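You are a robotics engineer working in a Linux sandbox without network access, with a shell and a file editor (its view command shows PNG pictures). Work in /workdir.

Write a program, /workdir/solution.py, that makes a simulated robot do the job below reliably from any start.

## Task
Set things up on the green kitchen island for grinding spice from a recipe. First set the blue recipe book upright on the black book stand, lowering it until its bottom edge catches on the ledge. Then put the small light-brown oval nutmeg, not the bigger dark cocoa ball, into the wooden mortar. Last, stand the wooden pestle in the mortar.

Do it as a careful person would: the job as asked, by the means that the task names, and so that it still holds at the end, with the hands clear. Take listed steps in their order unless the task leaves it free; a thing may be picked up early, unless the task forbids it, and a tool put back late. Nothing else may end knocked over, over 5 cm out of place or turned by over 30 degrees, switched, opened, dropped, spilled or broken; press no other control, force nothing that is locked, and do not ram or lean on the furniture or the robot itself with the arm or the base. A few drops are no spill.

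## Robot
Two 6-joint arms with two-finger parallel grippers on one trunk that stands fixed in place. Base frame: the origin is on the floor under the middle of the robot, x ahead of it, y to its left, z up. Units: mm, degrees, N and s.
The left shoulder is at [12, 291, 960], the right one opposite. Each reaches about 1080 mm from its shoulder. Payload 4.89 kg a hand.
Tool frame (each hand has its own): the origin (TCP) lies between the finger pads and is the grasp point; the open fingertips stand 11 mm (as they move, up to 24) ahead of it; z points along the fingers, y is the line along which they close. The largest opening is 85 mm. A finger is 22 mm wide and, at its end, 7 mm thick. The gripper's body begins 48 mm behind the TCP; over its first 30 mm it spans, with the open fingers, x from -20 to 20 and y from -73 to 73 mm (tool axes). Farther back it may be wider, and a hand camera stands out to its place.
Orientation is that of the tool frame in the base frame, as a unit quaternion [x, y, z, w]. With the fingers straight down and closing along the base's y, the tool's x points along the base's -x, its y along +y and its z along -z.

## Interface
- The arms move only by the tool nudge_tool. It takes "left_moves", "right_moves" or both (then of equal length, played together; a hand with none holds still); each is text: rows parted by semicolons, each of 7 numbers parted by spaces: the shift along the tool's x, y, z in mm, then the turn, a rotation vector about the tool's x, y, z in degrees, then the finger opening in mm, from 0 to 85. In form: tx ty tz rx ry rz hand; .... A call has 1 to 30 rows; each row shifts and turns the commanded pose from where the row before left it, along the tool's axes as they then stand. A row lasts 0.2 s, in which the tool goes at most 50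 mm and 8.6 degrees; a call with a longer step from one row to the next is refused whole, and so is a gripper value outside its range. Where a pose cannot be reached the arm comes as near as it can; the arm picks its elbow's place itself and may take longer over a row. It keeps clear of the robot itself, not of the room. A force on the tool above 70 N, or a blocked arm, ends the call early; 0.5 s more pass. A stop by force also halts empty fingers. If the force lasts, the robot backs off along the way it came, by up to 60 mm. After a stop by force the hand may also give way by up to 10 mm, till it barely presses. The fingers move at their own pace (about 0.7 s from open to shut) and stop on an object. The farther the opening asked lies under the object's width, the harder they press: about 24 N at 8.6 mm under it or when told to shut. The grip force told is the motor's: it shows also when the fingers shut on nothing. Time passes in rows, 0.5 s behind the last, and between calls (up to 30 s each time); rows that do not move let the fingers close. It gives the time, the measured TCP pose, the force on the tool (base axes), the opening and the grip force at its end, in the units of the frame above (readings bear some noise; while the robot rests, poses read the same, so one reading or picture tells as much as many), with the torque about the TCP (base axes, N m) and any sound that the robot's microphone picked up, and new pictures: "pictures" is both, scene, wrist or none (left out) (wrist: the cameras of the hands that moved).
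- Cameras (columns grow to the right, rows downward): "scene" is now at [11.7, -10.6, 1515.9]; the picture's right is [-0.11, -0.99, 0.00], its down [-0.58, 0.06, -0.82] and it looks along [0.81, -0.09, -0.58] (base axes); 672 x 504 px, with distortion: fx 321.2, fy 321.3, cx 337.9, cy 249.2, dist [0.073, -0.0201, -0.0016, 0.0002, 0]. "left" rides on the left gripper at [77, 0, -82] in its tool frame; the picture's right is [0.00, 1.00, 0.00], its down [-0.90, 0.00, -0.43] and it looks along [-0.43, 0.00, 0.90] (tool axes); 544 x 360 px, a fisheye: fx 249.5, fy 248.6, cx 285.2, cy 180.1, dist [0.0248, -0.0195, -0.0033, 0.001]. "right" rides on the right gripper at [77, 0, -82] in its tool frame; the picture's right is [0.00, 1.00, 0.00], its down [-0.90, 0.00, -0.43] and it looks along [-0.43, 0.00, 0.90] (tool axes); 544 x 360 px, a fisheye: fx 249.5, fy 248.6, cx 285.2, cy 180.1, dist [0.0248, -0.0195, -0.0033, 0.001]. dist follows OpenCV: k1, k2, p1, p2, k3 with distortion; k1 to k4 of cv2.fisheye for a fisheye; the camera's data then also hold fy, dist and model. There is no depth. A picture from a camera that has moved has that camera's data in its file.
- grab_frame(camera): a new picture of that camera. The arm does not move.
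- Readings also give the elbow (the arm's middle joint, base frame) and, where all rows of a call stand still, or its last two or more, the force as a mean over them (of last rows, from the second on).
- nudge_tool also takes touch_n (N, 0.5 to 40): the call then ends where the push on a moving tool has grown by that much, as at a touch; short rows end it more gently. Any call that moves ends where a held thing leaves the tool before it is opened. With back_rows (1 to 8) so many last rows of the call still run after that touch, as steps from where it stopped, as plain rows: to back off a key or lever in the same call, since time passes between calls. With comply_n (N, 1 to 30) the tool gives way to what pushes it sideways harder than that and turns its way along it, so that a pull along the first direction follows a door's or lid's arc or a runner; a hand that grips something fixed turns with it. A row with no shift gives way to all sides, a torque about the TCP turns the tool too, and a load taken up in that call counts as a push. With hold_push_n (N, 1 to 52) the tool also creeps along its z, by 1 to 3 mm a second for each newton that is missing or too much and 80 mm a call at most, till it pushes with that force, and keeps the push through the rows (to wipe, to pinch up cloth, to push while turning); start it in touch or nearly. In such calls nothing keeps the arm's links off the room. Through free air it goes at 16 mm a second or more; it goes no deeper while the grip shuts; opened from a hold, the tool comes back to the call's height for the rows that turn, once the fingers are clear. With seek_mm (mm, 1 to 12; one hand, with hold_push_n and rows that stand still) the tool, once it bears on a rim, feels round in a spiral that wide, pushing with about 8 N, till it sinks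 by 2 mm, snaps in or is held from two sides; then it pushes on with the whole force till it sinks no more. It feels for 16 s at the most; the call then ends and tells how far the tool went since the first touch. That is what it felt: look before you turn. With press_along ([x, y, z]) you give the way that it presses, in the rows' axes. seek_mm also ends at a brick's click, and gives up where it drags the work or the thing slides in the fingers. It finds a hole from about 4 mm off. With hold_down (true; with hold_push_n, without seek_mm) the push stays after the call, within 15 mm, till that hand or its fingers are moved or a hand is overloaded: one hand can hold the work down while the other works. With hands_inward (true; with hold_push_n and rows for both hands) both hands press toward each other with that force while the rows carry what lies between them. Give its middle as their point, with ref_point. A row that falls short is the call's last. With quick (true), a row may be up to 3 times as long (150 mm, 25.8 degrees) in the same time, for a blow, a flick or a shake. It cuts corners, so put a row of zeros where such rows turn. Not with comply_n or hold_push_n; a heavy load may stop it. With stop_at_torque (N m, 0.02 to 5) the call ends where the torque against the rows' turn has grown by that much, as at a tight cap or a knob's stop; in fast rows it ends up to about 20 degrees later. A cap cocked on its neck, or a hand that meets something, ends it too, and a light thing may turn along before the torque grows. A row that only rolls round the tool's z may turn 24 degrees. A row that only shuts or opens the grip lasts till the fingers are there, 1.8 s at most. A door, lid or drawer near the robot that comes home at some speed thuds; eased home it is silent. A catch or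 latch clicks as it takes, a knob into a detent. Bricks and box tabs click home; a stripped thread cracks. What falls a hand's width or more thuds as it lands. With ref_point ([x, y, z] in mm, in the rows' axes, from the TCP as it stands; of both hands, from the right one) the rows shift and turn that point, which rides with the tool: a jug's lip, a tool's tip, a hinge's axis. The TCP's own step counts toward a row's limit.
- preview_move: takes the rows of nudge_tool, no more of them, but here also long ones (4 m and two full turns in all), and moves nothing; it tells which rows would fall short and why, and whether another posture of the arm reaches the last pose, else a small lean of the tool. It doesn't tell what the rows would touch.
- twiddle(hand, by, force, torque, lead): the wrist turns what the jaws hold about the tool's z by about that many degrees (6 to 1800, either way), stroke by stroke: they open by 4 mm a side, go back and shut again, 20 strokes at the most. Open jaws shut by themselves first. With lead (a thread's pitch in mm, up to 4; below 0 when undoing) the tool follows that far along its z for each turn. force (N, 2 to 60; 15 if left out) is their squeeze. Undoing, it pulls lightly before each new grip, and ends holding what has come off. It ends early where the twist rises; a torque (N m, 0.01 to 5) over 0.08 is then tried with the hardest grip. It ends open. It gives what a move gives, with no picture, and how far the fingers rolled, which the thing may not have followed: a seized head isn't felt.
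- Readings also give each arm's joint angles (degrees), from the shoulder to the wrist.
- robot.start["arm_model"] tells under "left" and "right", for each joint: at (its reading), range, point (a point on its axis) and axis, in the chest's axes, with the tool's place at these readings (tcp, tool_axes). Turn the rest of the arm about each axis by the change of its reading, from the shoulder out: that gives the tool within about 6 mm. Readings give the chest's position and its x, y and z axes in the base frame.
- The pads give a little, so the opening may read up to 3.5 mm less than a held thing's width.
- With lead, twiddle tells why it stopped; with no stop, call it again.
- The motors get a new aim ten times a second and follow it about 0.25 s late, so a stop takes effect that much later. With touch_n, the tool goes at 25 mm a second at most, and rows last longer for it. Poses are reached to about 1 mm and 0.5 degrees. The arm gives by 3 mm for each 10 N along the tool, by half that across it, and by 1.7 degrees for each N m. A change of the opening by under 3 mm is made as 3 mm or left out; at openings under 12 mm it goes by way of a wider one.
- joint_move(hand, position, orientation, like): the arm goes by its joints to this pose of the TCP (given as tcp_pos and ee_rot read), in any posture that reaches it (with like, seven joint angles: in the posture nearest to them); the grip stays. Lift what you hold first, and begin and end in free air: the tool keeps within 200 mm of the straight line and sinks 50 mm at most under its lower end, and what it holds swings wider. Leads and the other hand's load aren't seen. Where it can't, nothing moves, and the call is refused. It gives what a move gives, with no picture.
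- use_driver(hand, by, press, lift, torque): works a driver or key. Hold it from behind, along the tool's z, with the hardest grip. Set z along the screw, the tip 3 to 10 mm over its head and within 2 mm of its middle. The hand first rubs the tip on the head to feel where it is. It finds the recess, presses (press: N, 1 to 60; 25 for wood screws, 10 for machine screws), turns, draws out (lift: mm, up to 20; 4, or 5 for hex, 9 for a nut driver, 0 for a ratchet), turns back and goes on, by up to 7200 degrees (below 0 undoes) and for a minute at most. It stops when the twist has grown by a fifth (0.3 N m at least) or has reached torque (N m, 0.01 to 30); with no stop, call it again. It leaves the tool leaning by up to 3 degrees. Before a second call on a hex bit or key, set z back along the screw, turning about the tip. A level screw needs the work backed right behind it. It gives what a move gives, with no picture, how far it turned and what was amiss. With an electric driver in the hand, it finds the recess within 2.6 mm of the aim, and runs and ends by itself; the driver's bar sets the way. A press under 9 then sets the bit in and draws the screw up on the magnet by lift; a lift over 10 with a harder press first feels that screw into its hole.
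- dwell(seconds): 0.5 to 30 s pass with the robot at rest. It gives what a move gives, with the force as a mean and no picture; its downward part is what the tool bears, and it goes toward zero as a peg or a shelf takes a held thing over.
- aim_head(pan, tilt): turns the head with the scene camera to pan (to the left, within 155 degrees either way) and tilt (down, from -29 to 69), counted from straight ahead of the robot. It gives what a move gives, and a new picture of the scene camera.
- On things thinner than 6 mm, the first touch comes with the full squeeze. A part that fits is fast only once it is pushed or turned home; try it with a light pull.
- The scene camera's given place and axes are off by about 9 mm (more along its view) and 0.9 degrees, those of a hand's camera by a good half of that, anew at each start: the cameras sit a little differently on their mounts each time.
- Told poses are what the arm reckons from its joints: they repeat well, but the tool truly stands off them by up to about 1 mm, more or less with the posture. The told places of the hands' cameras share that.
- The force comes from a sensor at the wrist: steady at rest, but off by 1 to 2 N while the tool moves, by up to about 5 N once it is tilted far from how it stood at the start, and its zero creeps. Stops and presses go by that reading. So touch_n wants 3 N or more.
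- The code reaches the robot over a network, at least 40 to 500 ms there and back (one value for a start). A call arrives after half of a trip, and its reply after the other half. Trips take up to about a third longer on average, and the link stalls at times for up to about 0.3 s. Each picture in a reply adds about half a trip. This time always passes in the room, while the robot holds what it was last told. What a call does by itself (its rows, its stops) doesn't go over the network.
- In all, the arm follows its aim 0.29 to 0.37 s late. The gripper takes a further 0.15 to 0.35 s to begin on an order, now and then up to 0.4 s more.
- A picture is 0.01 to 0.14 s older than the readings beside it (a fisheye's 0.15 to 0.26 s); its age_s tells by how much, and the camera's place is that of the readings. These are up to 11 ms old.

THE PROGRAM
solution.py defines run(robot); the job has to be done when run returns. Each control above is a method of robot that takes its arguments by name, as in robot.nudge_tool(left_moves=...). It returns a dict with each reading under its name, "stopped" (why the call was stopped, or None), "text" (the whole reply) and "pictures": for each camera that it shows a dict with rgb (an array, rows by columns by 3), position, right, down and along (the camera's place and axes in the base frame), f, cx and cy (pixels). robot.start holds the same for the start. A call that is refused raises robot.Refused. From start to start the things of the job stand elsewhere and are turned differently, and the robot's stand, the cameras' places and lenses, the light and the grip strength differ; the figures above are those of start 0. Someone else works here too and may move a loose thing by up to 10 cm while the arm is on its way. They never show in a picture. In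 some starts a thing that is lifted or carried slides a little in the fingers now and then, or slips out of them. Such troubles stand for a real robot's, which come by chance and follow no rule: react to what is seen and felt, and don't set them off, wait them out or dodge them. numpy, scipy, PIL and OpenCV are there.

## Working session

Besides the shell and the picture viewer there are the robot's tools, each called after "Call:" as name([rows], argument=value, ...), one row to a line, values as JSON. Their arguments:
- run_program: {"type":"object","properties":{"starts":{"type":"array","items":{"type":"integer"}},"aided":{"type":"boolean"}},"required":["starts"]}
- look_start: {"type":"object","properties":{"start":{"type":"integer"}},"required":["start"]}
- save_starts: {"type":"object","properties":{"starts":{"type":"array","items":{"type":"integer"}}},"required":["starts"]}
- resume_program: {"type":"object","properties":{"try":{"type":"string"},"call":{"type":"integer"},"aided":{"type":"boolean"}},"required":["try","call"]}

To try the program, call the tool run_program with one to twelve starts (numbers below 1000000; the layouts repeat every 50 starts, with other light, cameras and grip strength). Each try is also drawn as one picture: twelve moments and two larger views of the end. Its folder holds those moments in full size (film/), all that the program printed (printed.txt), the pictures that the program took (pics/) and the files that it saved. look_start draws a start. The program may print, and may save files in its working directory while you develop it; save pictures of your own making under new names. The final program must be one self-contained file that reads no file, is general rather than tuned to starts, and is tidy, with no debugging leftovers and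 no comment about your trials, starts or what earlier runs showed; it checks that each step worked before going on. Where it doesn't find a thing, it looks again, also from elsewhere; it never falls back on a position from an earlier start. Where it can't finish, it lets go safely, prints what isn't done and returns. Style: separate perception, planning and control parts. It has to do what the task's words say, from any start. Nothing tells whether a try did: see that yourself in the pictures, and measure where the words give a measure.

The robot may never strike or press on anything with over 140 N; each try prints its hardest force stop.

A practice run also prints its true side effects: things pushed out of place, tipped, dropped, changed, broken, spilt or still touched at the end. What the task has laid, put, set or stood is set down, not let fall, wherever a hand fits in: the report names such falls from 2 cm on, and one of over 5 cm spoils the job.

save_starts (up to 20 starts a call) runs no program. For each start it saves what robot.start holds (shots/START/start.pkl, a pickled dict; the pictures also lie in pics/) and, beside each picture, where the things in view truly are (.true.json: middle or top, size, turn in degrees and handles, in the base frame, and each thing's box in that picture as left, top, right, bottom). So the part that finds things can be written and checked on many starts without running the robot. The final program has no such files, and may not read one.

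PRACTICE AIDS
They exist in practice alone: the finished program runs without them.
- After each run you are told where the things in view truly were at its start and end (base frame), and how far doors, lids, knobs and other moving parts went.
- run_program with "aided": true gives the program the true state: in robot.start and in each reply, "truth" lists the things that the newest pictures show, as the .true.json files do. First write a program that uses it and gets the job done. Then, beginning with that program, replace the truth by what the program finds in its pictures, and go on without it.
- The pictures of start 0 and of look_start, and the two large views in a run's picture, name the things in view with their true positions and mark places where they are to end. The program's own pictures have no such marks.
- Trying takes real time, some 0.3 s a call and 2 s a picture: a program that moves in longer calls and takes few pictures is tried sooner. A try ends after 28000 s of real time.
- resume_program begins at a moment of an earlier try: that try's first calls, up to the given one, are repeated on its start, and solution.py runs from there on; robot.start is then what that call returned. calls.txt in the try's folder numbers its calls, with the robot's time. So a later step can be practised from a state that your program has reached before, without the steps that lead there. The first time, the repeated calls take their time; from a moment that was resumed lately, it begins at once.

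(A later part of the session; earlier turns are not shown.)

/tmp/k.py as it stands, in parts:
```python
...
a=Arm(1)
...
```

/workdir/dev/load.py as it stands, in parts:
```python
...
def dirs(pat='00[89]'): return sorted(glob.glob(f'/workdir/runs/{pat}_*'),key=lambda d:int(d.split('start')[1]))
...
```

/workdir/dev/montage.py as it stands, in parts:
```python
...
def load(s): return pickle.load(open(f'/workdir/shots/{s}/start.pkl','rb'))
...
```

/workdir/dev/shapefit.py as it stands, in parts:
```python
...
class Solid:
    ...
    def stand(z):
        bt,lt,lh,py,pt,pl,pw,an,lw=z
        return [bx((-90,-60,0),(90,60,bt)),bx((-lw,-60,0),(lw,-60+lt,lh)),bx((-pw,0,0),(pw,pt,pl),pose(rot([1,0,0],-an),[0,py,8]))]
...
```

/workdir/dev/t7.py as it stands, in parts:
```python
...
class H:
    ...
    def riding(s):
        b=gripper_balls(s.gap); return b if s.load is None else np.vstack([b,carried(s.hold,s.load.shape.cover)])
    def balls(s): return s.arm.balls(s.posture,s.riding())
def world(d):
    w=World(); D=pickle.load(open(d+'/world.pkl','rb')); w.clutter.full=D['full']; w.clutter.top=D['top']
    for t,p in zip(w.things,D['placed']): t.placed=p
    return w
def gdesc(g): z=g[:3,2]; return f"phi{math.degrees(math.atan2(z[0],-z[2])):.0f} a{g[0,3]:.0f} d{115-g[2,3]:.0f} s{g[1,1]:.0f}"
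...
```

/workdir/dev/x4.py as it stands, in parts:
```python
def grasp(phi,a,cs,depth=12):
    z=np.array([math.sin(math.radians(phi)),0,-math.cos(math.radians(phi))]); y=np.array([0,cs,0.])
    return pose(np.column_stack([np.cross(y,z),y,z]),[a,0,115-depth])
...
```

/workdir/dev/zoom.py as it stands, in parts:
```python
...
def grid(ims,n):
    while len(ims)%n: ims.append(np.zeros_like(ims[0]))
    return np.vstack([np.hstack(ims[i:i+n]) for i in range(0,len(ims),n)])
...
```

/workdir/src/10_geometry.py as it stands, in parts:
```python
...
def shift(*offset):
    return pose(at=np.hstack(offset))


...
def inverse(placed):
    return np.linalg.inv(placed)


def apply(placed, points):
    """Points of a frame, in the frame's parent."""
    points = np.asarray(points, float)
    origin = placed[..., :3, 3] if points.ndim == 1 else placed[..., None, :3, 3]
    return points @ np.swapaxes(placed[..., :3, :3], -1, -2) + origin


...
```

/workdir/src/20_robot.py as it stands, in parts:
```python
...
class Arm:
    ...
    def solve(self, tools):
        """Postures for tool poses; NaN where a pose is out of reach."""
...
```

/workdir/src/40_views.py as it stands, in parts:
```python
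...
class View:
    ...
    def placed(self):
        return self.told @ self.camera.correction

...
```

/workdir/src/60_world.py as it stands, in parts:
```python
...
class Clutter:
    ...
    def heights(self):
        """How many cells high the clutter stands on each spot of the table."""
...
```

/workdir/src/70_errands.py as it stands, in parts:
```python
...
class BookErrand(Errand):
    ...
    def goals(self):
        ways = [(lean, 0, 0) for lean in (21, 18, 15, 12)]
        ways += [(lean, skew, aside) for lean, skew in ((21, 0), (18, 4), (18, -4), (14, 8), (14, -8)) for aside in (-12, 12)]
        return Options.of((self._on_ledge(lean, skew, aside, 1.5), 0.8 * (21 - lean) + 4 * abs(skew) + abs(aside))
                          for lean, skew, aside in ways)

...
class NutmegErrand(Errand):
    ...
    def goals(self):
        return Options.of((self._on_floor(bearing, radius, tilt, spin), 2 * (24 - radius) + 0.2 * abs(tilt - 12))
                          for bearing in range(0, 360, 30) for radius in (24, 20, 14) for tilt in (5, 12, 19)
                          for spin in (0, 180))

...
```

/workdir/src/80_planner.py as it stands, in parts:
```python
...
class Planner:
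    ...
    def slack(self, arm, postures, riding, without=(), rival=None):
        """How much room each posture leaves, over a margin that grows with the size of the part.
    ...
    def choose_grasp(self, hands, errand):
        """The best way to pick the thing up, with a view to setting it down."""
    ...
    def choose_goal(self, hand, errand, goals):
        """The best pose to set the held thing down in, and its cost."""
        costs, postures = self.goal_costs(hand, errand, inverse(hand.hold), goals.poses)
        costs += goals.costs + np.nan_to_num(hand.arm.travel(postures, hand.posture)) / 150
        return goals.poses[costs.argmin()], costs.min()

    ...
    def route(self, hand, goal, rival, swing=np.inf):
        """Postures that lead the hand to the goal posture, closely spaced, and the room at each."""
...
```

```bash
cd /workdir; cat src/70_errands.py src/80_planner.py
```

```text
# =============================================================================
# Planning: the three errands
# =============================================================================

@dataclass
class Options:
    """Poses to choose from, cheapest first."""
    poses: np.ndarray
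    costs: np.ndarray

    @classmethod
    def of(cls, pairs):
        return cls(*map(np.array, zip(*sorted(pairs, key=lambda pair: pair[1]))))


class Errand:
    """Bringing one thing to its target.

    grasps are tool poses in the thing's frame and goals() are poses of the thing. The thing comes
    to a goal in a straight line from hover, an offset in its own frame. The fingers are opened to
    wide on the way in, told squeeze to hold it, read at least narrow while they do, and opened to
    release. resting() are poses in which the thing may come to rest at the target.
    """
    can_pass = False
    swing = np.inf

    def __init__(self, world, thing, target):
        self.world, self.thing, self.target = world, thing, target
        self.grasps = Options.of(self._grasps())

    def relative(self):
        return inverse(self.target.placed) @ self.thing.placed


class BookErrand(Errand):
    words = 'the recipe book on the stand'
    wide, squeeze, narrow, release = (40, 26), 0, 10, 25
    hover, lift, late, early = 32 * Z, 170, 14, 8
    can_pass = True
    swing = 70
    freedom = (20, 20, 10, 10, 10, 10)

    def __init__(self, world):
        super().__init__(world, world.book, world.stand)

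    def _grasps(self):
        spots = [(across, depth) for across in (-62, -46, -24, 0, 24, 46, 62) for depth in (13, 21, 31, 42)]
        spots += [(across, depth) for across in (-44, 44) for depth in (65, 110)]
        for (across, depth), slant, side in itertools.product(spots, range(-90, 91, 15), (1, -1)):
            z = turn(Y, -slant)[:3, :3] @ -Z
            tool = frame(z, side * np.cross(Y, z), (across, 0, BOOK_HALF[2] - depth))
            if np.min(BOOK.distance(apply(tool, PALM[:, :3])) - PALM[:, 3]) > 3:
                yield tool, 0.7 * max(42 - depth, 0) + 0.04 * abs(across) + 0.2 * max(abs(across) - 46, 0)

    def _on_ledge(self, lean, skew=0, aside=0, inset=0):
        inset += BOOK_HALF[0] * math.sin(math.radians(abs(skew))) + 2 * BOOK_HALF[1] * math.cos(math.radians(lean))
        return (self.target.placed @ shift(aside, LIP_FACE + inset, LEDGE_TOP) @ turn(Z, skew) @ turn(X, -lean)
                @ shift(0, -BOOK_HALF[1], BOOK_HALF[2]))

    def goals(self):
        ways = [(lean, 0, 0) for lean in (21, 18, 15, 12)]
        ways += [(lean, skew, aside) for lean, skew in ((21, 0), (18, 4), (18, -4), (14, 8), (14, -8)) for aside in (-12, 12)]
        return Options.of((self._on_ledge(lean, skew, aside, 1.5), 0.8 * (21 - lean) + 4 * abs(skew) + abs(aside))
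                          for lean, skew, aside in ways)

    def resting(self):
        return [self._on_ledge(24.5, 0, aside) for aside in (0, -25, 25)] + [self._on_ledge(18, inset=26)]

    def done(self):
        book = self.relative()
        corners = apply(book, BOOK_HALF * [(-1, 1, -1), (1, 1, -1)])
        on_ledge = np.all((corners[:, 1] > LIP_FACE + 5) & (corners[:, 1] < 0) & (abs(corners[:, 2] - LEDGE_TOP) < 9))
        return on_ledge and abs(book[0, 3]) < 35 and angle(book[:3, 2], turn(X, -22)[:3, 2]) < 9 and book[1, 1] > 0


class NutmegErrand(Errand):
    words = 'the nutmeg in the mortar'
    wide, squeeze, narrow, release = (46, 34), 17.5, 18.2, 26
    hover, lift, late, early = 100 * X, 120, 10, 14
    freedom = (0.5, 20, 20, 60, 0, 0)

    def __init__(self, world):
        super().__init__(world, world.nutmeg, world.mortar)

    def _grasps(self):
        for spin, skew, pitch, roll, back in itertools.product((0, 180), (0, -15, 15, -30, 30), (0, -15, 15, -30, 30),
                                                               (0, -12, 12), (16, 18, 20)):
            tool = turn(X, spin + skew) @ turn(Y, pitch) @ turn(Z, roll) @ frame(-X, Z, back * X)
            yield tool, 0.5 * abs(skew) + 0.3 * abs(pitch) + 0.8 * abs(roll) + 3 * (back - 16)

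    def _on_floor(self, bearing, radius, tilt=0, spin=0):
        return (self.target.placed @ turn(Z, bearing) @ shift(radius, 0, MORTAR_FLOOR + 12) @ turn(Y, -tilt)
                @ turn(Z, spin) @ frame(X, Z))

    def goals(self):
        return Options.of((self._on_floor(bearing, radius, tilt, spin), 2 * (24 - radius) + 0.2 * abs(tilt - 12))
                          for bearing in range(0, 360, 30) for radius in (24, 20, 14) for tilt in (5, 12, 19)
                          for spin in (0, 180))

    def resting(self):
        return [self._on_floor(bearing, 20) for bearing in range(0, 360, 45)] + [self._on_floor(0, 0)]

    def done(self):
        at = self.relative()[:3, 3]
        return norm(at[:2]) < 45 and at[2] > MORTAR_FLOOR


class PestleErrand(Errand):
    words = 'the pestle in the mortar'
    wide, squeeze, narrow, release = (50, 38), 0, 18, 46
    hover, lift, late, early = 92 * Z, 120, 14, 9
    freedom = (20, 20, 4, 20, 20, 0)

    def __init__(self, world):
        super().__init__(world, world.pestle, world.mortar)

    def _grasps(self):
        rolls = sorted({*range(-180, 180, 30), -20, -10, 10, 20})
        for along, pitch, roll, back, side in itertools.product((18, 35, 55), (15, 30, 45), rolls, (7, 11), (1, -1)):
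            tool = shift(0, 0, along) @ turn(Z, roll) @ turn(Y, -pitch) @ frame(-X, side * Z, back * X)
            yield tool, 0.3 * (along - 18) + 0.1 * abs(pitch - 30) + 0.2 * min(abs(roll), 30) + back - 7

    def _on_foot(self, foot, bearing, lean):
        return (self.target.placed @ shift(foot, MORTAR_FLOOR) @ turn(np.cross(Z, heading(bearing)), lean)
                @ shift(0, 0, 100))

    def goals(self):
        nutmeg = apply(inverse(self.target.placed), self.world.nutmeg.centre)[:2]
        foot = -unit(nutmeg) * np.clip(38 - norm(nutmeg), 8, 20)
        bearing = math.degrees(math.atan2(foot[1], foot[0]))
        return Options.of((self._on_foot(foot, bearing, lean) @ turn(Z, spin), lean)
                          for lean in (0, 18) for spin in range(0, 360, 15))

    def resting(self):
        return [self._on_foot(out * heading(bearing)[:2], bearing, lean) for bearing in range(0, 360, 30)
                for out, lean in ((15, 0), (18, 20), (0, 33), (-22, 48))]

    def done(self):
        pestle = self.relative()
        foot = apply(pestle, -100 * Z)
        return norm(foot[:2]) < 40 and foot[2] < MORTAR_FLOOR + 22 and angle(pestle[:3, 2], Z) < 27


# =============================================================================
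# Planning: grasps, placements, viewpoints and routes
# =============================================================================

STANDOFF = 80.0
SAFE = 18.0
PASS_COST = 45.0


@dataclass
class Grasp:
    hand: object
    grasp: np.ndarray
    gap: float
    cost: float


def separation(spheres, others):
    """The least gap between each set of spheres and one other set."""
    points = spheres[..., :3]
    near = np.all((points > others[:, :3].min(axis=0) - 180) & (points < others[:, :3].max(axis=0) + 180), axis=-1)
    gaps = np.full(near.shape, 120.0)
    parts = np.array_split(points[near], near.sum() // 20000 + 1)
    gaps[near] = np.concatenate([(cdist(part, others[:, :3]) - others[:, 3]).min(axis=1) for part in parts])
    return np.min(gaps - spheres[..., 3], axis=-1)


def tightness(slack):
    """The cost of having so little room to spare."""
    return np.where(slack > 0, 2 * np.maximum(8 - slack, 0), np.inf)


class Planner:
    def __init__(self, world):
        self.world = world
        self.random = np.random.default_rng(0)

    def slack(self, arm, postures, riding, without=(), rival=None):
        """How much room each posture leaves, over a margin that grows with the size of the part.

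        riding are the balls on the tool, without the things to ignore, rival the other arm's balls.
        """
        result = np.full(postures.shape[:-1], -np.inf)
        reached = ~np.isnan(postures[..., 0])
        if not reached.any():
            return result
        spheres = arm.balls(postures[reached], riding)
        points, radii = spheres[..., :3], spheres[0, :, 3]
        low = (points[..., 2] < TABLE + 380) & (points[..., 0] > 280)
        gaps = np.full(low.shape, 130.0)
        gaps[low] = np.min([self.world.clutter.distance(points[low])]
                           + [thing.distance(points[low], 130) for thing in self.world.known(*without)], axis=0)
        above = np.where(low, points[..., 2] - TABLE, 130) + np.where(radii < 4, 7, 0)
        room = np.min(np.minimum(gaps, above) - 1.15 * radii, axis=-1)
        room[np.any(low & (points[..., 2] - radii < TABLE + 1), axis=-1)] = -1
        riders = spheres[:, arm.OWN:][:, riding[:, 3] >= 8]
        own = norm(riders[:, :, None, :3] - spheres[:, None, :arm.UPPER, :3]) - riders[..., 3:] - radii[:arm.UPPER]
        others = MAST if rival is None else np.vstack([MAST, rival])
        result[reached] = np.min([room, own.min(axis=(1, 2)) + 5, separation(spheres, others) - 10], axis=0)
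        return result

    def grasp_costs(self, hand, errand, placed, grasps, rival=None):
        """The cost of taking the thing, at this pose, by each grasp, and the opening to come with."""
        tools = placed @ grasps
        postures = hand.arm.solve(np.stack([tools @ shift(0, 0, -back) for back in (0, 25, 50, STANDOFF)]))
        postures[:, np.isnan(postures).any(axis=(0, 2)) | (np.ptp(postures, axis=0).max(axis=-1) > 40)] = np.nan
        costs = []
        for extra, gap in enumerate(errand.wide):
            slack = np.min(self.slack(hand.arm, postures, gripper_balls(gap), [errand.thing], rival), axis=0)
            slack = np.minimum(slack, self.slack(hand.arm, np.where(slack[:, None] > 0, postures[0], np.nan),
                                                 gripper_balls(errand.narrow), [errand.thing], rival))
            costs.append(tightness(slack) + 6 * extra)
        cost = np.min(costs, axis=0) + np.nan_to_num(hand.arm.travel(postures[-1], hand.posture)) / 250
        return cost, np.array(errand.wide)[np.argmin(costs, axis=0)]

    def goal_costs(self, hand, errand, grasps, goals):
        """The cost of setting the thing down, for pairs of grasps and goals."""
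        tools = goals @ grasps
        stages = [goals @ shift(errand.hover * part) @ grasps for part in (0.1, 0.5, 1)]
        postures = hand.arm.solve(np.stack([tools, *stages, tools @ shift(0, 0, -STANDOFF)]))
        postures[:, np.isnan(postures).any(axis=(0, 2)) | (np.ptp(postures, axis=0).max(axis=-1) > 50)] = np.nan
        slack = np.full(len(tools), np.inf)
        for posture, gap in zip(postures, [errand.release] + [errand.narrow + 5] * 3 + [errand.release]):
            posture[slack <= 0] = np.nan
            slack = np.minimum(slack, self.slack(hand.arm, posture, gripper_balls(gap), [errand.thing]) + 2)
        strain = np.nan_to_num(np.maximum(20 - postures[:4, :, 2].min(axis=0), 0))
        return tightness(slack) + strain, postures[3]

    def placing_costs(self, hand, errand, grasps):
        """The least cost of setting the thing down from each grasp."""
        goals = errand.goals()
        best = np.full(len(grasps), np.inf)
        for goal, cost in zip(goals.poses, goals.costs):
            open_ = best > cost + 12
            if open_.any():
                best[open_] = np.minimum(best[open_], cost + self.goal_costs(hand, errand, grasps[open_], goal)[0])
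        return best

    def choose_grasp(self, hands, errand):
        """The best way to pick the thing up, with a view to setting it down."""
        grasps, best = errand.grasps, None
        for hand in hands:
            costs, gaps = self.grasp_costs(hand, errand, errand.thing.placed, grasps.poses)
            homeward = 60 * unit((hand.arm.base - errand.thing.centre) * [1, 1, 0])
            lifted = hand.arm.solve(shift(errand.lift * Z + homeward) @ errand.thing.placed @ grasps.poses)
            costs += grasps.costs + 40 * np.isnan(lifted[:, 0])
            order = [i for i in np.argsort(costs)[:120 if errand.can_pass else 25] if np.isfinite(costs[i])]
            if order:
                placing = self.placing_costs(hand, errand, grasps.poses[order])
                totals = costs[order] + (np.minimum(placing, PASS_COST) if errand.can_pass else placing)
                if totals.min() < (best.cost if best else np.inf):
                    i = order[totals.argmin()]
                    best = Grasp(hand, grasps.poses[i], gaps[i], totals.min())
        if best is None:
            raise Trouble(f'no hand can take the {errand.thing.name} where it lies')
        return best

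    def choose_goal(self, hand, errand, goals):
        """The best pose to set the held thing down in, and its cost."""
        costs, postures = self.goal_costs(hand, errand, inverse(hand.hold), goals.poses)
        costs += goals.costs + np.nan_to_num(hand.arm.travel(postures, hand.posture)) / 150
        return goals.poses[costs.argmin()], costs.min()

    def choose_pass(self, giver, taker, errand):
        """Where the giver should hold the thing out, and how the taker should take it."""
        grasps, held = errand.grasps, inverse(giver.hold)
        apart = separation(carried(grasps.poses, gripper_balls(errand.wide[0])), carried(held, gripper_balls(errand.wide[0])))
        placing = self.placing_costs(taker, errand, grasps.poses)
        costs = grasps.costs + np.where(np.isfinite(placing), placing, 200 - np.minimum(apart, 60))
        order = np.argsort(np.where(apart > 14, costs, np.inf))[:min(50, np.sum(apart > 14))]
        offers = np.array([shift(x, y, z) @ turn(Z, yaw) @ turn(X, -lean) for x in (420, 520) for y in (-130, 0, 130)
                           for z in (1130, 1260) for yaw in range(0, 360, 30) for lean in (-20, 0, 20)])
        postures = giver.arm.solve(offers @ held)
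        effort = giver.arm.travel(postures, giver.posture) / 150
        effort[self.slack(giver.arm, postures, giver.riding(), [errand.thing]) < SAFE] = np.inf
        best = None
        for i in np.argsort(effort)[:60]:
            if not len(order) or not np.isfinite(effort[i]):
                break
            rival = giver.arm.balls(postures[i], gripper_balls(errand.wide[0]))
            taking, gaps = self.grasp_costs(taker, errand, offers[i], grasps.poses[order], rival)
            totals = effort[i] + taking + costs[order]
            if totals.min() < (best[1].cost if best else np.inf):
                best = postures[i], Grasp(taker, grasps.poses[order[totals.argmin()]], gaps[totals.argmin()], totals.min())
        if best is None:
            raise Trouble(f'the hands cannot pass the {errand.thing.name}')
        return best

    def viewpoints(self, hand, thing, rival, taken=(), distances=(260, 360), heights=(25, 45, 65, 85)):
        """Postures from which the hand's camera sees the thing well and from a new side, best first."""
        ways = np.array([turn(Z, bearing)[:3, :3] @ turn(Y, -height)[:3, 0]
                         for bearing in range(0, 360, 20) for height in heights])
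        eyes = thing.centre + np.vstack([ways * distance for distance in distances])
        points = apply(thing.placed, [point for point, _, weight in thing.shape.marks[:40:2] if weight > 0])
        sight = points[:, None] + unit(eyes[:, None] - points)[:, :, None] * np.arange(25, 260, 8)[:, None]
        hidden = separation(np.concatenate([sight, np.zeros_like(sight[..., :1])], -1), rival) < 0
        for other in self.world.known(thing):
            hidden |= other.distance(sight, 5).min(axis=-1) < 3
        across = apply(inverse(frame(thing.centre - eyes, X + 0.01 * Z, eyes)), points)[..., :2]
        area = np.sqrt([np.linalg.det(np.cov(flat.T)) for flat in across])
        costs = 40 * hidden.mean(axis=1) + 20 * (1 - area / area.max()) + norm(eyes - thing.centre) / 50
        for eye in taken:
            costs += 0.6 * np.maximum(55 - angle(eyes - thing.centre, eye - thing.centre), 0)
        cameras = frame(thing.centre - eyes, X + 0.01 * Z, eyes)
        tools = np.stack([cameras @ turn(Z, roll) @ turn(X, -12) @ inverse(CAMERA) for roll in range(0, 360, 45)])
        postures = hand.arm.solve(tools)
        costs = (costs + hand.arm.travel(postures, hand.posture) / 120).ravel()
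        postures = postures.reshape(-1, 6)[np.argsort(costs)[:400]]
        return postures[self.slack(hand.arm, postures, hand.riding(), rival=rival) > 2 * SAFE]

    def route(self, hand, goal, rival, swing=np.inf):
        """Postures that lead the hand to the goal posture, closely spaced, and the room at each."""
        arm, riding, without = hand.arm, hand.riding(), [hand.load]
        ends = np.array([hand.posture, goal])
        end_tools = arm.tool(ends)
        end_slack = self.slack(arm, ends, riding, without, rival)

        def lever(tools):
            arms = tools[..., :3, :3] @ apply(hand.hold, hand.load.shape.middle) if hand.load else 0 * Z
            return abs(dot(np.cross(arms, Z), tools[..., :3, 1]))

        def allowed(postures):
            tools = arm.tool(postures)
            away = norm(tools[:, None, :3, 3] - end_tools[:, :3, 3])
            needed = np.minimum(SAFE, np.min(end_slack - 2 + 0.1 * away, axis=1))
            return ((self.slack(arm, postures, riding, without, rival) >= needed)
                    & (lever(tools) <= max(swing, *(lever(end_tools) + 8))))

        def stretch(a, b, step):
            return np.linspace(a, b, math.ceil(arm.travel(a, b) / step) + 1)[1:]

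        def free(a, b):
            return all(allowed(stretch(a, b, step)).all() for step in (90, 14) if arm.travel(a, b) > 0)

        corners = [] if free(*ends) else self._detour(arm, ends, allowed, free)
        stops = [ends[0], *corners, ends[1]]
        legs = [stretch(a, b, 4) for a, b in zip(stops, stops[1:]) if arm.travel(a, b) > 0]
        return [(leg, self.slack(arm, leg, riding, without, rival)) for leg in legs]

    def _detour(self, arm, ends, allowed, free):
        """One or two corners, drawn at random, over which the way between the ends is free."""
        for boldness in (1, 1, 2):
            share = np.clip(self.random.uniform(-0.6, 1.6, (500, 1)), 0, 1)
            tools = arm.tool(ends[0] + share * (ends[1] - ends[0]))
            size = boldness * self.random.uniform(0.2, 1, (500, 1))
            tools[:, :3, 3] += size * (self.random.normal((-50, 0, 150), (80, 80, 90), (500, 3)))
            tools[:, :3, :3] @= Rotation.from_rotvec(size * self.random.normal(0, 0.25, (500, 3))).as_matrix()
            nodes = arm.solve(tools)
            nodes = nodes[~np.isnan(nodes[:, 0])]
            nodes = np.vstack([ends, nodes[allowed(nodes)][:200]])
            lengths = arm.travel(nodes[:, None], nodes)
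            totals = lengths[0][:, None] + lengths + lengths[1] + 60 * (lengths > 0)
            joined = cache(lambda i, j: free(nodes[i], nodes[j]))
            for i, j in zip(*np.unravel_index(np.argsort(totals, axis=None), totals.shape)):
                if joined(0, i) and joined(j, 1) and joined(i, j):
                    return [nodes[i], nodes[j]]
                if joined.cache_info().currsize > 900:
                    break
        raise Trouble('there is no free way for the arm')
```

```bash
cd /workdir; cat dev/load.py dev/t2.py dev/t5.py dev/t7.py dev/x6.py dev/showshots.py
```

```text
import sys,glob,pickle,time; sys.path.insert(0,'/workdir/dev')
import types
for f in sorted(glob.glob('/workdir/src/[1-9]*.py')): exec(compile(open(f).read(),f,'exec'))
from zoom import grid
ARMS={'left':Arm(1),'right':Arm(-1)}
def dirs(pat='00[89]'): return sorted(glob.glob(f'/workdir/runs/{pat}_*'),key=lambda d:int(d.split('start')[1]))
def survey(d):
    sh=pickle.load(open(d+'/shots.pkl','rb')); cams={}; V=[]
    for p in sh:
        c=cams.setdefault(p['cam'],Camera(p))
        v=View(p,c,np.vstack([a.balls(a.solve(p['tool'][h]),gripper_balls(85)) for h,a in ARMS.items()])); v.cam=p['cam']; v.tool=p['tool'].get(p['cam']); V.append(v)
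    tr=sh[-1]['truth']; T={}
    bk=np.array(tr['recipe book']['centre']); T['book']=shift(bk)@turn(Z,-90)@turn(X,-30); T['pot']=shift(bk[0]-58,bk[1],940)
    st=tr['book stand']; T['stand']=shift(st['centre'][:2],940)@turn(Z,st['yaw']); T['mortar']=shift(tr['wooden mortar']['centre'][:2],940)
    T['pestle']=frame(-X,Z,tr['pestle']['centre']); T['nutmeg']=frame(heading(tr['nutmeg']['yaw']),Z,tr['nutmeg']['centre'])
    return V,cams,T
from load import *
ref=pickle.load(open('/workdir/dev/refcal.pkl','rb'))
class Th:
    def __init__(s,shape,T): s.shape=shape; s.T=T
    def distance(s,P,lim):
        L=apply(inverse(s.T),P); near=norm(L-s.shape.middle)<s.shape.radius+lim; d=np.full(P.shape[:-1],float(lim)); d[near]=s.shape.distance(L[near]); return d
def prep(d):
    V,cams,T=survey(d); sup={}
    for n in cams:
        W=[v for v in V if v.cam==n]; learn_table_colour(W)
        if n!='scene': sup[n]=calibrate(W,W[-1].tool)
    return V,cams,T,sup
if __name__=='__main__':
  E={}
  for d in dirs():
    t=time.time(); V,cams,T,sup=prep(d); s=int(d.split('start')[1]); H=V[3:13]
    out=f"{s:2d} {sup['left']:.2f} {sup['right']:.2f}"
    for h in ARMS:
        if (s,h) in ref: print('      ref',h,(difference(pose(),cams[h].correction)-ref[s,h]).round(2))
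    th={n:Th(sh,T[n]) for n,sh in (('book',BOOK),('stand',STAND),('mortar',MORTAR),('pot',POT),('pestle',PESTLE),('nutmeg',NUTMEG))}
    for n,sp in (('book',[20,20,20,10,10,10]),('stand',[30,30,3,.1,.1,20]),('mortar',[30,30,3,.1,.1,0]),('pot',[30,30,3,.1,.1,0]),('pestle',[3,30,30,20,3,0]),('nutmeg',[3,30,30,40,0,0])):
        r=align(th[n].shape,T[n]@shift(0,3,0),np.array(sp),H,[th[k] for k in('pot','stand','mortar') if k!=n]); e=difference(T[n],r.placed)
        E.setdefault(n,[]).append([*e,r.support,r.seen])
    print(out,round(time.time()-t,1))
  np.set_printoptions(suppress=True,linewidth=150)
  for n,e in E.items(): e=np.array(e); print(n,'mean',e.mean(0).round(2),'\n    sd',e.std(0).round(2),'max',abs(e-e.mean(0)).max(0).round(1),'minsup',e[:,6].min().round(2))
from t2 import *
np.set_printoptions(suppress=True,linewidth=170)
ims=[]; KEY=dict(zip(('recipe book','book stand','mortar','pestle','nutmeg','pot'),('book','stand','mortar','pestle','nutmeg','pot'))); ST={}
for d in dirs():
    V,cams,T,_=prep(d); H=V[3:13]; w=World(); out=d.split('start')[1]; t0=time.time()
    for v in H: w.clutter.carve(v)
    for t in w.things:
        r=w.search(t,H); t.placed=r.placed
    for t in w.things:
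        r=w.fit(t,t.placed,H); t.placed=r.placed; k=KEY[t.name]; ax=1 if k=='stand' else 2
        err=norm(r.placed[:3,3]-T[k][:3,3])+(0 if k in('mortar','pot','nutmeg') else angle(r.placed[:3,ax],T[k][:3,ax]))
        ST.setdefault(k,[]).append((err,r.rating))
        if err>8: out+=f' !{k} {err:.0f} {r.rating:.2f}'
    for t in w.things: w.clutter.leave_out(t)
    print(out,round(time.time()-t0,1),end='; ')
    pickle.dump(dict(placed=[t.placed for t in w.things],full=w.clutter.full,top=w.clutter.top),open(d+'/world.pkl','wb'))
    im=cv2.applyColorMap((w.clutter.heights()*12).astype(np.uint8)[::-1,::-1],cv2.COLORMAP_TURBO); ims.append(cv2.resize(im,None,fx=3,fy=3,interpolation=cv2.INTER_NEAREST))
print()
for k,a in ST.items(): a=np.array(a,float); print(k,'err',a[:,0].mean().round(1),a[:,0].max().round(1),'rating',a[:,1].min().round(2),a[:,1].mean().round(2))
cv2.imwrite('/workdir/view/a.png',grid(ims[::3],3))
from load import *
np.set_printoptions(suppress=True,linewidth=170,precision=1)
class H:
    def __init__(s,n):
        s.name=n; s.arm=ARMS[n]; s.posture=s.arm.solve(frame(-Z,-X,[400,450*s.arm.side,1350])); s.load=None; s.hold=None; s.gap=85
    def riding(s):
        b=gripper_balls(s.gap); return b if s.load is None else np.vstack([b,carried(s.hold,s.load.shape.cover)])
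    def balls(s): return s.arm.balls(s.posture,s.riding())
def world(d):
    w=World(); D=pickle.load(open(d+'/world.pkl','rb')); w.clutter.full=D['full']; w.clutter.top=D['top']
    for t,p in zip(w.things,D['placed']): t.placed=p
    return w
def gdesc(g): z=g[:3,2]; return f"phi{math.degrees(math.atan2(z[0],-z[2])):.0f} a{g[0,3]:.0f} d{115-g[2,3]:.0f} s{g[1,1]:.0f}"
if __name__=='__main__':
  for d in dirs():
    s=int(d.split('start')[1])
    if len(sys.argv)>1 and s not in eval(sys.argv[1]): continue
    w=world(d); P=Planner(w); out=f'{s:2d}'
    for E in (BookErrand,NutmegErrand,PestleErrand):
        e=E(w); hs=[H('left'),H('right')]; t=time.time(); other=lambda h:hs[h is hs[0]]
        try:
            g=P.choose_grasp(hs,e); h=g.hand; out+=f' | {h.name[0]} {g.cost:.0f} g{g.gap} '+(gdesc(g.grasp) if E is BookErrand else '')
            h.gap=g.gap; P.route(h,h.arm.solve(e.thing.placed@g.grasp@shift(0,0,-STANDOFF)),other(h).balls())
            h.load=e.thing; h.hold=inverse(g.grasp); h.gap=e.narrow+5; h.posture=h.arm.solve(shift(0,0,25)@e.thing.placed@g.grasp)
            for k in range(3):
                goal,c=P.choose_goal(h,e,e.goals())
                if np.isfinite(c) or not e.can_pass: break
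                q,g=P.choose_pass(h,other(h),e); P.route(h,q,other(h).balls(),e.swing); T=h.arm.tool(q)@h.hold; out+=f' pass {g.cost:.0f} '+gdesc(g.grasp)
                h.load=None; h.posture=H(h.name).posture; h=g.hand; h.load=e.thing; h.hold=inverse(g.grasp); h.gap=15; h.posture=h.arm.solve(T@g.grasp)
            q=h.arm.solve(goal@shift(e.hover)@inverse(h.hold)); r=P.route(h,q,other(h).balls(),e.swing); e.thing.placed=goal
            out+=f' ->{c:.0f} legs{len(r)} sl{min(x.min() for _,x in r):.0f} t{time.time()-t:.0f}'
        except Trouble as x: out+=f' !!{x}'; e.thing.placed=e.goals().poses[0]
    print(out,flush=True)
import pickle
SURVEY = [((430, 400, 1420), (850, 250), (-1, 0.3, 0)), ((560, 300, 1380), (640, 300), (-0.7, -1, 0)),
          ((730, 470, 1400), (740, 430), (0.2, -1, 0)), ((800, 170, 1400), (790, 170), (0.6, -1, 0)),
          ((470, 110, 1380), (600, 110), (0.1, -1, 0))]
def run(robot):
    last = dict(robot.start); shots = []; truth = {}
    def note(r):
        last.update(r)
        for t in r.get('truth', []) or []: truth[t['name']] = t
        return r
    note(robot.start)
    tool = lambda h: pose(Rotation.from_quat(last[h + '_ee_rot']).as_matrix(), last[h + '_tcp_pos'])
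    joints = lambda h: np.delete(last[h + '_joint angles'], 2)
    arms = {'left': Arm(1), 'right': Arm(-1)}
    def go(h, T, **kw):
        a = arms[h]; q0, q1 = a.solve(tool(h)), a.solve(T)
        n = 2
        while True:
            P = np.concatenate([tool(h)[None], a.tool(np.linspace(q0, q1, n)[1:])]); D = np.array([difference(p, q) for p, q in zip(P, P[1:])])
            if norm(D[:, :3]).max() < 45 and norm(D[:, 3:]).max() < 8: break
            n += 1
        rows = [' '.join('%.3f' % v for v in [*d, 85]) for d in D]
        for i in range(0, len(rows), 30):
            r = note(robot.nudge_tool(**{h + '_moves': ';'.join(rows[i:i + 30])}))
            if r['stopped']: print('stopped', r['stopped'])
    def keep(c, p):
        shots.append(dict(p, cam=c, tool={h: tool(h) for h in arms}, joints={h: joints(h) for h in arms}, truth=dict(truth)))
    for c, p in robot.start['pictures'].items(): keep(c, p)
    park = lambda h: frame(-Z, -X, [400, 450 * arms[h].side, 1350])
    go('left', park('left'))
    for h in ('right', 'left'):
        m = np.array([1, arms[h].side, 1])
        for eye, t, up in SURVEY:
            go(h, looking(eye * m, [*t, TABLE] * m, up * m)); keep(h, note(robot.grab_frame(camera=h))['pictures'][h])
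        go(h, park(h))
    keep('scene', note(robot.aim_head(pan=0, tilt=40))['pictures']['scene'])
    pickle.dump(shots, open('shots.pkl', 'wb'))
    for k, v in shots[0]['truth'].items():
        if v['centre'] != truth[k]['centre']: print('moved', k, v['centre'], truth[k]['centre'], v['yaw'], truth[k]['yaw'], [s['truth'][k]['centre'] != v['centre'] for s in shots].index(True))
    print('t', last['t'])
import sys; sys.path.insert(0,'/workdir/dev')
from zoom import *
sh=pickle.load(open(sys.argv[1]+'/shots.pkl','rb')); idx=eval(sys.argv[2]); ims=[]
for i in idx:
    p=sh[i]; im=cv2.resize((255*(p['rgb'][:,:,::-1]/255)**.8).astype(np.uint8),(480,318),interpolation=cv2.INTER_AREA); cv2.putText(im,f"{i} {p['hand']} {p['tag']}",(5,20),0,.6,(0,255,255),2); ims.append(im)
cv2.imwrite('/workdir/view/a.png',grid(ims,3)); print([(i,p['hand'],p['tag']) for i,p in enumerate(sh)])
```

View /workdir/start0/pics/000_scene.png

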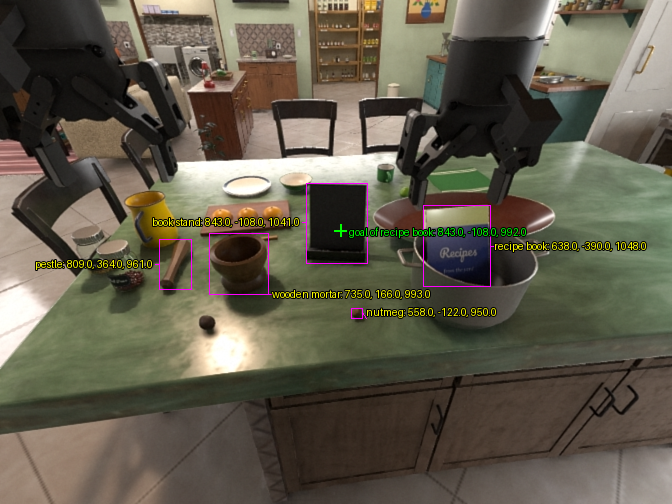

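```bash
cd /workdir; cat dev/base.py | head -120; cat dev/x5.py; cat runs/007_start15/printed.txt | head -40; head -30 runs/007_start15/calls.txt | cut -c1-260
```

```text
import math, pickle
import cv2
import numpy as np
from scipy.spatial.transform import Rotation

VERBOSE = False
UP = np.array([0.0, 0.0, 1.0])
def unit(v):
    v = np.asarray(v, float); return v / np.linalg.norm(v)
def rot(axis, deg):
    return Rotation.from_rotvec(unit(axis) * math.radians(deg)).as_matrix()
def pose(R, p):
    T = np.eye(4); T[:3, :3] = R; T[:3, 3] = p; return T
def frame(z, x):
    z = unit(z); x = unit(np.asarray(x, float) - np.dot(x, z) * z)
    return np.column_stack([x, np.cross(z, x), z])
def heading(deg):
    return np.array([math.cos(math.radians(deg)), math.sin(math.radians(deg)), 0.0])
SIDE = {'left': 1, 'right': -1}
def fk(hand, q):
    s = SIDE[hand]; q1, q2, _, q4, q5, q6, q7 = np.radians(q)
    f = np.array([math.cos(q1), -s * math.sin(q1), 0]); l = np.cross(UP, f)
    t = q2 + q4 - q5
    a = f * math.cos(t) - UP * math.sin(t); d = -f * math.sin(t) - UP * math.cos(t)
    W = np.array([60, 420 * s, 960.]) + f * (425 * math.sin(q2) + 392 * math.sin(q2 + q4)) + UP * (425 * math.cos(q2) + 392 * math.cos(q2 + q4)) + 100 * a - s * 134 * l
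    z = -s * l * math.cos(q6) + d * math.sin(q6)
    x = rot(-s * z, math.degrees(q7)) @ -a
    return pose(frame(z, x), W + 242 * z)
def ik(hand, T, flip=1):
    s = SIDE[hand]; z = T[:3, 2]
    W = T[:3, 3] - 242 * z - np.array([60, 420 * s, 960.])
    r = math.hypot(W[0], W[1])
    if r < 140: return None
    psi = math.atan2(W[1], W[0]) + s * math.asin(134 / r)
    f = np.array([math.cos(psi), math.sin(psi), 0]); l = np.cross(UP, f)
    q6 = flip * math.acos(np.clip(-s * z @ l, -1, 1))
    t = math.atan2(-flip * z @ f, -flip * z[2])
    a = f * math.cos(t) - UP * math.sin(t)
    P = W - 100 * a; u, v = P @ f, P[2]
    c = (u * u + v * v - 425 ** 2 - 392 ** 2) / (2 * 425 * 392)
    if abs(c) > 1: return None
    q4 = math.acos(c); q2 = math.atan2(u, v) - math.atan2(392 * math.sin(q4), 425 + 392 * c)
    q7 = math.atan2(-s * z @ np.cross(-a, T[:3, 0]), -a @ T[:3, 0])
    q = np.degrees([-s * psi, q2, 0, q4, q2 + q4 - t, q6, q7])
    q[4] = (q[4] + 76) % 360 - 76
    return q
CAM = pose(np.array([[0, 1, 0], [-0.9018, 0, -0.4322], [-0.4322, 0, 0.9018]]).T, [77, 0, -82])
def look_pose(eye, target, xdir):
    """tool pose with the camera at eye looking at target; xdir ~ tool x"""
    al = unit(np.asarray(target, float) - eye); dn = unit(-np.asarray(xdir, float) + np.dot(xdir, al) * al)
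    return pose(np.column_stack([np.cross(dn, al), dn, al]), eye) @ np.linalg.inv(CAM)
class Bot:
    def __init__(s, robot):
        s.r = robot; s.last = robot.start; s.gap = {'left': 85, 'right': 85}; s.truth = {}
        s.note(robot.start)
    def note(s, rep):
        s.last = {**s.last, **rep}
        for t in rep.get('truth', []) or []:
            if isinstance(t, dict): s.truth[t['name']] = t
        return rep
    def T(s, h):
        return pose(Rotation.from_quat(s.last[h + '_ee_rot']).as_matrix(), s.last[h + '_tcp_pos'])
    def rows(s, h, goals, step=45, turn=8):
        A = s.T(h); P = [A]
        for B in goals:
            rv = Rotation.from_matrix(A[:3, :3].T @ B[:3, :3]).as_rotvec()
            n = max(1, math.ceil(max(np.linalg.norm(B[:3, 3] - A[:3, 3]) / step, math.degrees(np.linalg.norm(rv)) / turn)))
            for i in range(1, n + 1):
                P.append(pose(A[:3, :3] @ Rotation.from_rotvec(rv * i / n).as_matrix(), A[:3, 3] + (B[:3, 3] - A[:3, 3]) * i / n))
            A = B
        out = []
        for A, B in zip(P, P[1:]):
            D = np.linalg.inv(A) @ B
            out.append(' '.join('%.3f' % v for v in [*D[:3, 3], *Rotation.from_matrix(D[:3, :3]).as_rotvec(degrees=True), s.gap[h]]))
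        return out
    def move(s, h, *goals, step=45, turn=8, **kw):
        rows = s.rows(h, goals, step, turn)
        for i in range(0, len(rows), 30):
            rep = s.note(s.r.nudge_tool(**{h + '_moves': ';'.join(rows[i:i + 30])}, **kw))
            if rep['stopped']: print('stopped', rep['stopped']); break
        E = np.linalg.inv(goals[-1]) @ s.T(h)
        if VERBOSE: print(h, 't', rep['t'], 'at', rep[h + '_tcp_pos'], 'err', E[:3, 3].round(1), Rotation.from_matrix(E[:3, :3]).as_rotvec(degrees=True).round(1), 'F', rep[h + '_wrist_force'], 'M', rep[h + '_torque'], 'gap', rep[h + '_finger_gap'])
        return rep
    def grip(s, h, gap):
        s.gap[h] = gap
        rep = s.note(s.r.nudge_tool(**{h + '_moves': '0 0 0 0 0 0 %g' % gap}))
        print(h, 'grip', gap, rep[h + '_finger_gap'], rep[h + '_grip_force'], rep[h + '_wrist_force'], rep['stopped'])
        return rep
    def snap(s, cam):
        rep = s.note(s.r.grab_frame(camera=cam))
        return rep['pictures'][cam]
def sh(T,d): return pose(T[:3,:3],T[:3,3]+d)
def jm(b,h,T,n=None):
    q0=ik(h,b.T(h)); q1=ik(h,T)
    n=int(abs(q1-q0).max()/5)+2
    return b.move(h,*[fk(h,q0+(q1-q0)*i/n) for i in range(1,n+1)])
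def run(robot):
    b = Bot(robot); tr = b.truth; X = np.array([1., 0, 0]); shots=[]
    def snap(c,tag):
        p=dict(b.snap(c)); p['tag']=tag; p['hand']=c; p['tool']={h:b.T(h) for h in SIDE}; p['truth']=dict(tr); shots.append(p); pickle.dump(shots, open('shots.pkl', 'wb'))
    def say(t,n):
        c=np.array(tr[n]['centre'])-[*tr['wooden mortar']['centre'][:2],0]; print('   ',t,n,c,tr[n]['yaw'],tr[n]['tilt'],'gap',b.last['left_finger_gap'],b.last['left_grip_force'])
    gap={(579,99):19,(502,342):17,(577,-48):18,(462,269):16}[tuple(int(a) for a in tr['nutmeg']['centre'][:2])]
    jm(b,'right',pose(frame(-UP,-X),[350,-450,1350])); robot.aim_head(pan=15, tilt=35)
    h='left'; nut=np.array(tr['nutmeg']['centre']); yaw=(tr['nutmeg']['yaw']+90)%180-90
    T=pose(frame(-UP,-heading(yaw)),[*nut[:2],967]); b.gap[h]=50
    jm(b,h,sh(T,[0,0,180])); b.move(h,sh(T,[0,0,50])); snap(h,'nut'); T[:2,3]=tr['nutmeg']['centre'][:2]; b.move(h,sh(T,[0,0,50]),T,step=12)
    for g in (gap+9,gap+3,gap,gap): b.grip(h,g)
    snap(h,'nutheld'); b.move(h,sh(T,[0,0,160])); snap(h,'nutup'); m=np.array([*tr['wooden mortar']['centre'][:2],972.]); say('up','nutmeg')
    e=unit((m-[60,420,0])*[1,1,0]); z=unit(-UP-e*.25); R=frame(z,-e)
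    P=pose(R,m-e*20+UP*11-z*17); jm(b,h,sh(P,-z*110)); snap(h,'overmortar'); say('over','nutmeg')
    b.move(h,sh(P,-z*30),step=15); r=b.move(h,sh(P,z*6),step=4,touch_n=3); snap(h,'in'); say('in','nutmeg')
    b.move(h,sh(b.T(h),-z*1)); b.grip(h,28); b.move(h,sh(P,-z*110),step=15); snap(h,'nutdone'); say('done','nutmeg')
    n=np.array(tr['nutmeg']['centre'])-m; n[2]=0; foot=m-unit(n)*max(8,min(20,35-np.linalg.norm(n)))
    pc=np.array(tr['pestle']['centre']); PT=pose(frame(-X,UP),pc+[100,0,0]); be=35
    z=unit([math.sin(math.radians(be)),0,-math.cos(math.radians(be))]); T=pose(frame(z,UP),pc+[-25,0,7]); b.gap[h]=50
    jm(b,h,sh(T,[-60,0,170])); b.move(h,sh(T,-z*60)); snap(h,'pes'); b.move(h,T,step=12); b.grip(h,0); G=np.linalg.inv(PT)@b.T(h)
    b.move(h,sh(T,[-60,0,200]),step=25); snap(h,'pesheld'); say('held','pestle')
    P=pose(frame(UP,-e),foot); print(foot-m, ik(h,P@G).round())
    jm(b,h,sh(P,UP*100)@G); snap(h,'pesover'); say('over','pestle')
    b.move(h,sh(P,UP*20)@G,step=15); snap(h,'pesnear'); say('near','pestle'); b.move(h,sh(P,-UP*12)@G,step=3,touch_n=3); snap(h,'pesin'); say('in','pestle')
    b.grip(h,50); snap(h,'pesopen'); say('open','pestle'); T=b.T(h); b.move(h,sh(T,-T[:3,2]*100),step=12); snap(h,'end');  say('back','pestle'); robot.dwell(seconds=15); snap(h,'end'); snap('scene','end'); say('end','pestle'); say('end','nutmeg')
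left grip 28 28.3 0.1 [0.1, 0.3, 0.3] None
left grip 22 22.5 0.1 [0.3, 0.4, 0.7] None
left grip 19 19.5 1.5 [0.3, 0.3, 0.6] None
left grip 19 19.5 1.3 [0.4, 0.5, 0.7] None
    up nutmeg [ -91. -224. 1111.] -131.0 1 gap 19.5 1.3
    over nutmeg [ 6.00e+00 -1.00e+00  1.09e+03] 171.0 14 gap 19.5 1.4
stopped stopped in row 10 (left hand): the force on the tool changed
    in nutmeg [-20.   4. 994.] 171.0 6 gap 19.5 0.6
left grip 28 27.5 0.0 [0.5, 0.1, 0.8] None
    done nutmeg [-15.   3. 990.] -179.0 0 gap 27.5 0.3
left grip 0 27.3 43.5 [-0.8, 0.1, 0.8] None
    held pestle [  30.  141. 1160.] -180.0 9 gap 27.3 43.8
[19.32032365 -3.86406473  0.        ] [ -9.   4.   0. 121. 179.  75. -11.]
    over pestle [  20.   -3. 1172.] 7.0 88 gap 27.3 44.1
    near pestle [  19.   -4. 1087.] -15.0 88 gap 27.3 42.7
stopped stopped in row 6 (left hand): the force on the tool changed 
    in pestle [  20.   -4. 1075.] -15.0 88 gap 27.3 43.6
left grip 50 50.0 0.0 [-1.4, 0.3, -0.5] None
    open pestle [  17.   -3. 1075.] -27.0 90 gap 50.0 0.0
    back pestle [  17.   -3. 1075.] -6.0 90 gap 50.0 0.0
    end pestle [  17.   -3. 1075.] -6.0 90 gap 50.0 0.0
    end nutmeg [-17.   1. 990.] -163.0 12 gap 50.0 0.0
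1 3.5 s nudge_tool
2 4.8 s aim_head
3 8.2 s nudge_tool
4 9.6 s nudge_tool
5 9.7 s grab_frame
6 11.7 s nudge_tool
7 13.3 s nudge_tool
8 14.6 s nudge_tool
9 16.1 s nudge_tool
10 17.1 s nudge_tool
11 17.2 s grab_frame
12 18.8 s nudge_tool
13 18.9 s grab_frame
14 23.1 s nudge_tool
15 23.3 s grab_frame
16 25.3 s nudge_tool
17 28.0 s nudge_tool
18 28.1 s grab_frame
19 29.2 s nudge_tool
20 30.5 s nudge_tool
21 32.9 s nudge_tool
22 33.0 s grab_frame
23 39.8 s nudge_tool
24 41.8 s nudge_tool
25 43.1 s nudge_tool
26 43.3 s grab_frame
27 45.3 s nudge_tool
28 47.5 s nudge_tool
29 50.0 s nudge_tool
30 50.1 s grab_frame
```

```bash
cd /workdir; time python dev/t7.py "range(9,25)"
```

```text
 9 | r 71 g40 phi-75 a46 d13 s1 pass 19 phi0 a-24 d31 s1 ->10 legs2 sl17 t10 | l 12 g46  ->12 legs2 sl28 t1 | l 21 g50  ->4 legs3 sl7 t1
10 | r 22 g40 phi15 a0 d31 s-1 ->8 legs3 sl12 t4 | r 13 g46  ->14 legs2 sl11 t2 | l 9 g50  ->4 legs3 sl6 t1
11 | r 33 g40 phi-60 a46 d13 s1 !!there is no free way for the arm | l 13 g46  ->12 legs2 sl19 t2 | l 30 g38  ->4 legs3 sl6 t1
12 | r 43 g26 phi-60 a46 d31 s1 !!there is no free way for the arm | l 13 g46  ->14 legs2 sl25 t1 | l 19 g50  ->4 legs2 sl5 t1
13 | r 32 g26 phi-45 a0 d21 s-1 ->10 legs3 sl12 t6 | l 13 g46  ->13 legs2 sl25 t2 | l 9 g50  ->4 legs2 sl7 t1
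14 | r 26 g26 phi-15 a0 d31 s-1 ->8 legs3 sl11 t4 | l 12 g46  ->14 legs2 sl25 t2 | l 9 g50  ->3 legs2 sl8 t1
15 | r 26 g26 phi-30 a0 d21 s-1 ->7 legs3 sl11 t6 | l 13 g46  ->11 legs2 sl26 t2 !!no hand can take the pestle where it liesTraceback (most recent call last):
  File "/workdir/dev/t7.py", line 31, in <module>
    out+=f' ->{c:.0f} legs{len(r)} sl{min(x.min() for _,x in r):.0f} t{time.time()-t:.0f}'
                                      ~~~^^^^^^^^^^^^^^^^^^^^^^
ValueError: min() iterable argument is empty

real	1m15.646s
user	1m20.136s
sys	0m0.672s
```

```bash
cd /workdir; cat > dev/t8.py <<'EOF'
from t7 import *
for s in (1,11,12):
    d=[d for d in dirs() if d.endswith(f'start{s}')][0]
    w=world(d); P=Planner(w); e=BookErrand(w); hs=[H('left'),H('right')]; other=lambda h:hs[h is hs[0]]
    print(s,'book',w.book.centre,'stand',w.stand.placed[:3,3],math.degrees(math.atan2(w.stand.placed[1,0],w.stand.placed[0,0])))
    g=P.choose_grasp(hs,e); h=g.hand; h.gap=g.gap; print(gdesc(g.grasp),h.name)
    try:
        P.route(h,h.arm.solve(e.thing.placed@g.grasp@shift(0,0,-STANDOFF)),other(h).balls()); print('approach ok')
        h.load=e.thing; h.hold=inverse(g.grasp); h.gap=15; h.posture=h.arm.solve(shift(0,0,25)@e.thing.placed@g.grasp)
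        goal,c=P.choose_goal(h,e,e.goals()); q=h.arm.solve(goal@shift(e.hover)@inverse(h.hold)); print(h.posture,q,c)
        print(P.slack(h.arm,np.array([h.posture,q]),h.riding(),[h.load],other(h).balls()))
        for sw in (1e9,e.swing):
            t=time.time(); r=P.route(h,q,other(h).balls(),sw); print('ok',sw,len(r),time.time()-t)
    except Trouble as x: print(x)
EOF
python dev/t8.py
cat > dev/t9.py <<'EOF'
from t7 import *
ims=[]
for s in eval(sys.argv[1]):
    d=[d for d in dirs() if d.endswith(f'start{s}')][0]; w=world(d)
    im=cv2.applyColorMap((w.clutter.heights()*12).astype(np.uint8)[::-1,::-1],cv2.COLORMAP_TURBO); im=cv2.resize(im,None,fx=4,fy=4,interpolation=cv2.INTER_NEAREST)
    for t in w.things:
        for p in apply(t.placed,t.shape.samples[:,0]):
            i,j=(p-CORNER)[:2]/CELL; cv2.circle(im,(int((CELLS[1]-.5-j)*4),int((CELLS[0]-.5-i)*4)),1,(255,255,255),-1)
    ims.append(im); sh=pickle.load(open(d+'/shots.pkl','rb')); ims.append(cv2.resize(sh[-1]['rgb'][:,:,::-1],(704,448)))
cv2.imwrite('/workdir/view/a.png',grid(ims,2))
EOF
python dev/t9.py "[15,16]"
```

```text
1 book [ 638.5 -341.6 1048.6] stand [849.4  -0.4 939.9] -155.41469797329196
phi-45 a0 d21 s-1 right
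approach ok
[ -18.3   34.2   47.    39.5   55.6 -109.4] [ 13.3  35.3  58.8 138.   71.4   2.5] 9.59156163595875
[11.  21.4]
there is no free way for the arm
11 book [ 687.1 -291.4 1047.6] stand [850.5  49.8 939.5] 167.33752323524106
phi-60 a46 d13 s1 right
approach ok
[-20.   42.   37.8  29.9  43.3  64.8] [  30.    35.9   66.9  160.1  118.3 -142.5] 11.913308555885973
[10.7 22.5]
ok 1000000000.0 3 7.154323101043701
there is no free way for the arm
12 book [ 688.4 -340.8 1046.5] stand [902.4  -7.  941.5] -175.88206349672797
phi-60 a46 d31 s1 right
approach ok
[-23.8  42.8  38.6  29.   46.2  61.1] [  20.8   36.3   67.6  164.3   98.6 -161.4] 18.209882724033207
[ 9.5 20.3]
ok 1000000000.0 3 6.906853675842285
ok 70 3 5.981957912445068
```

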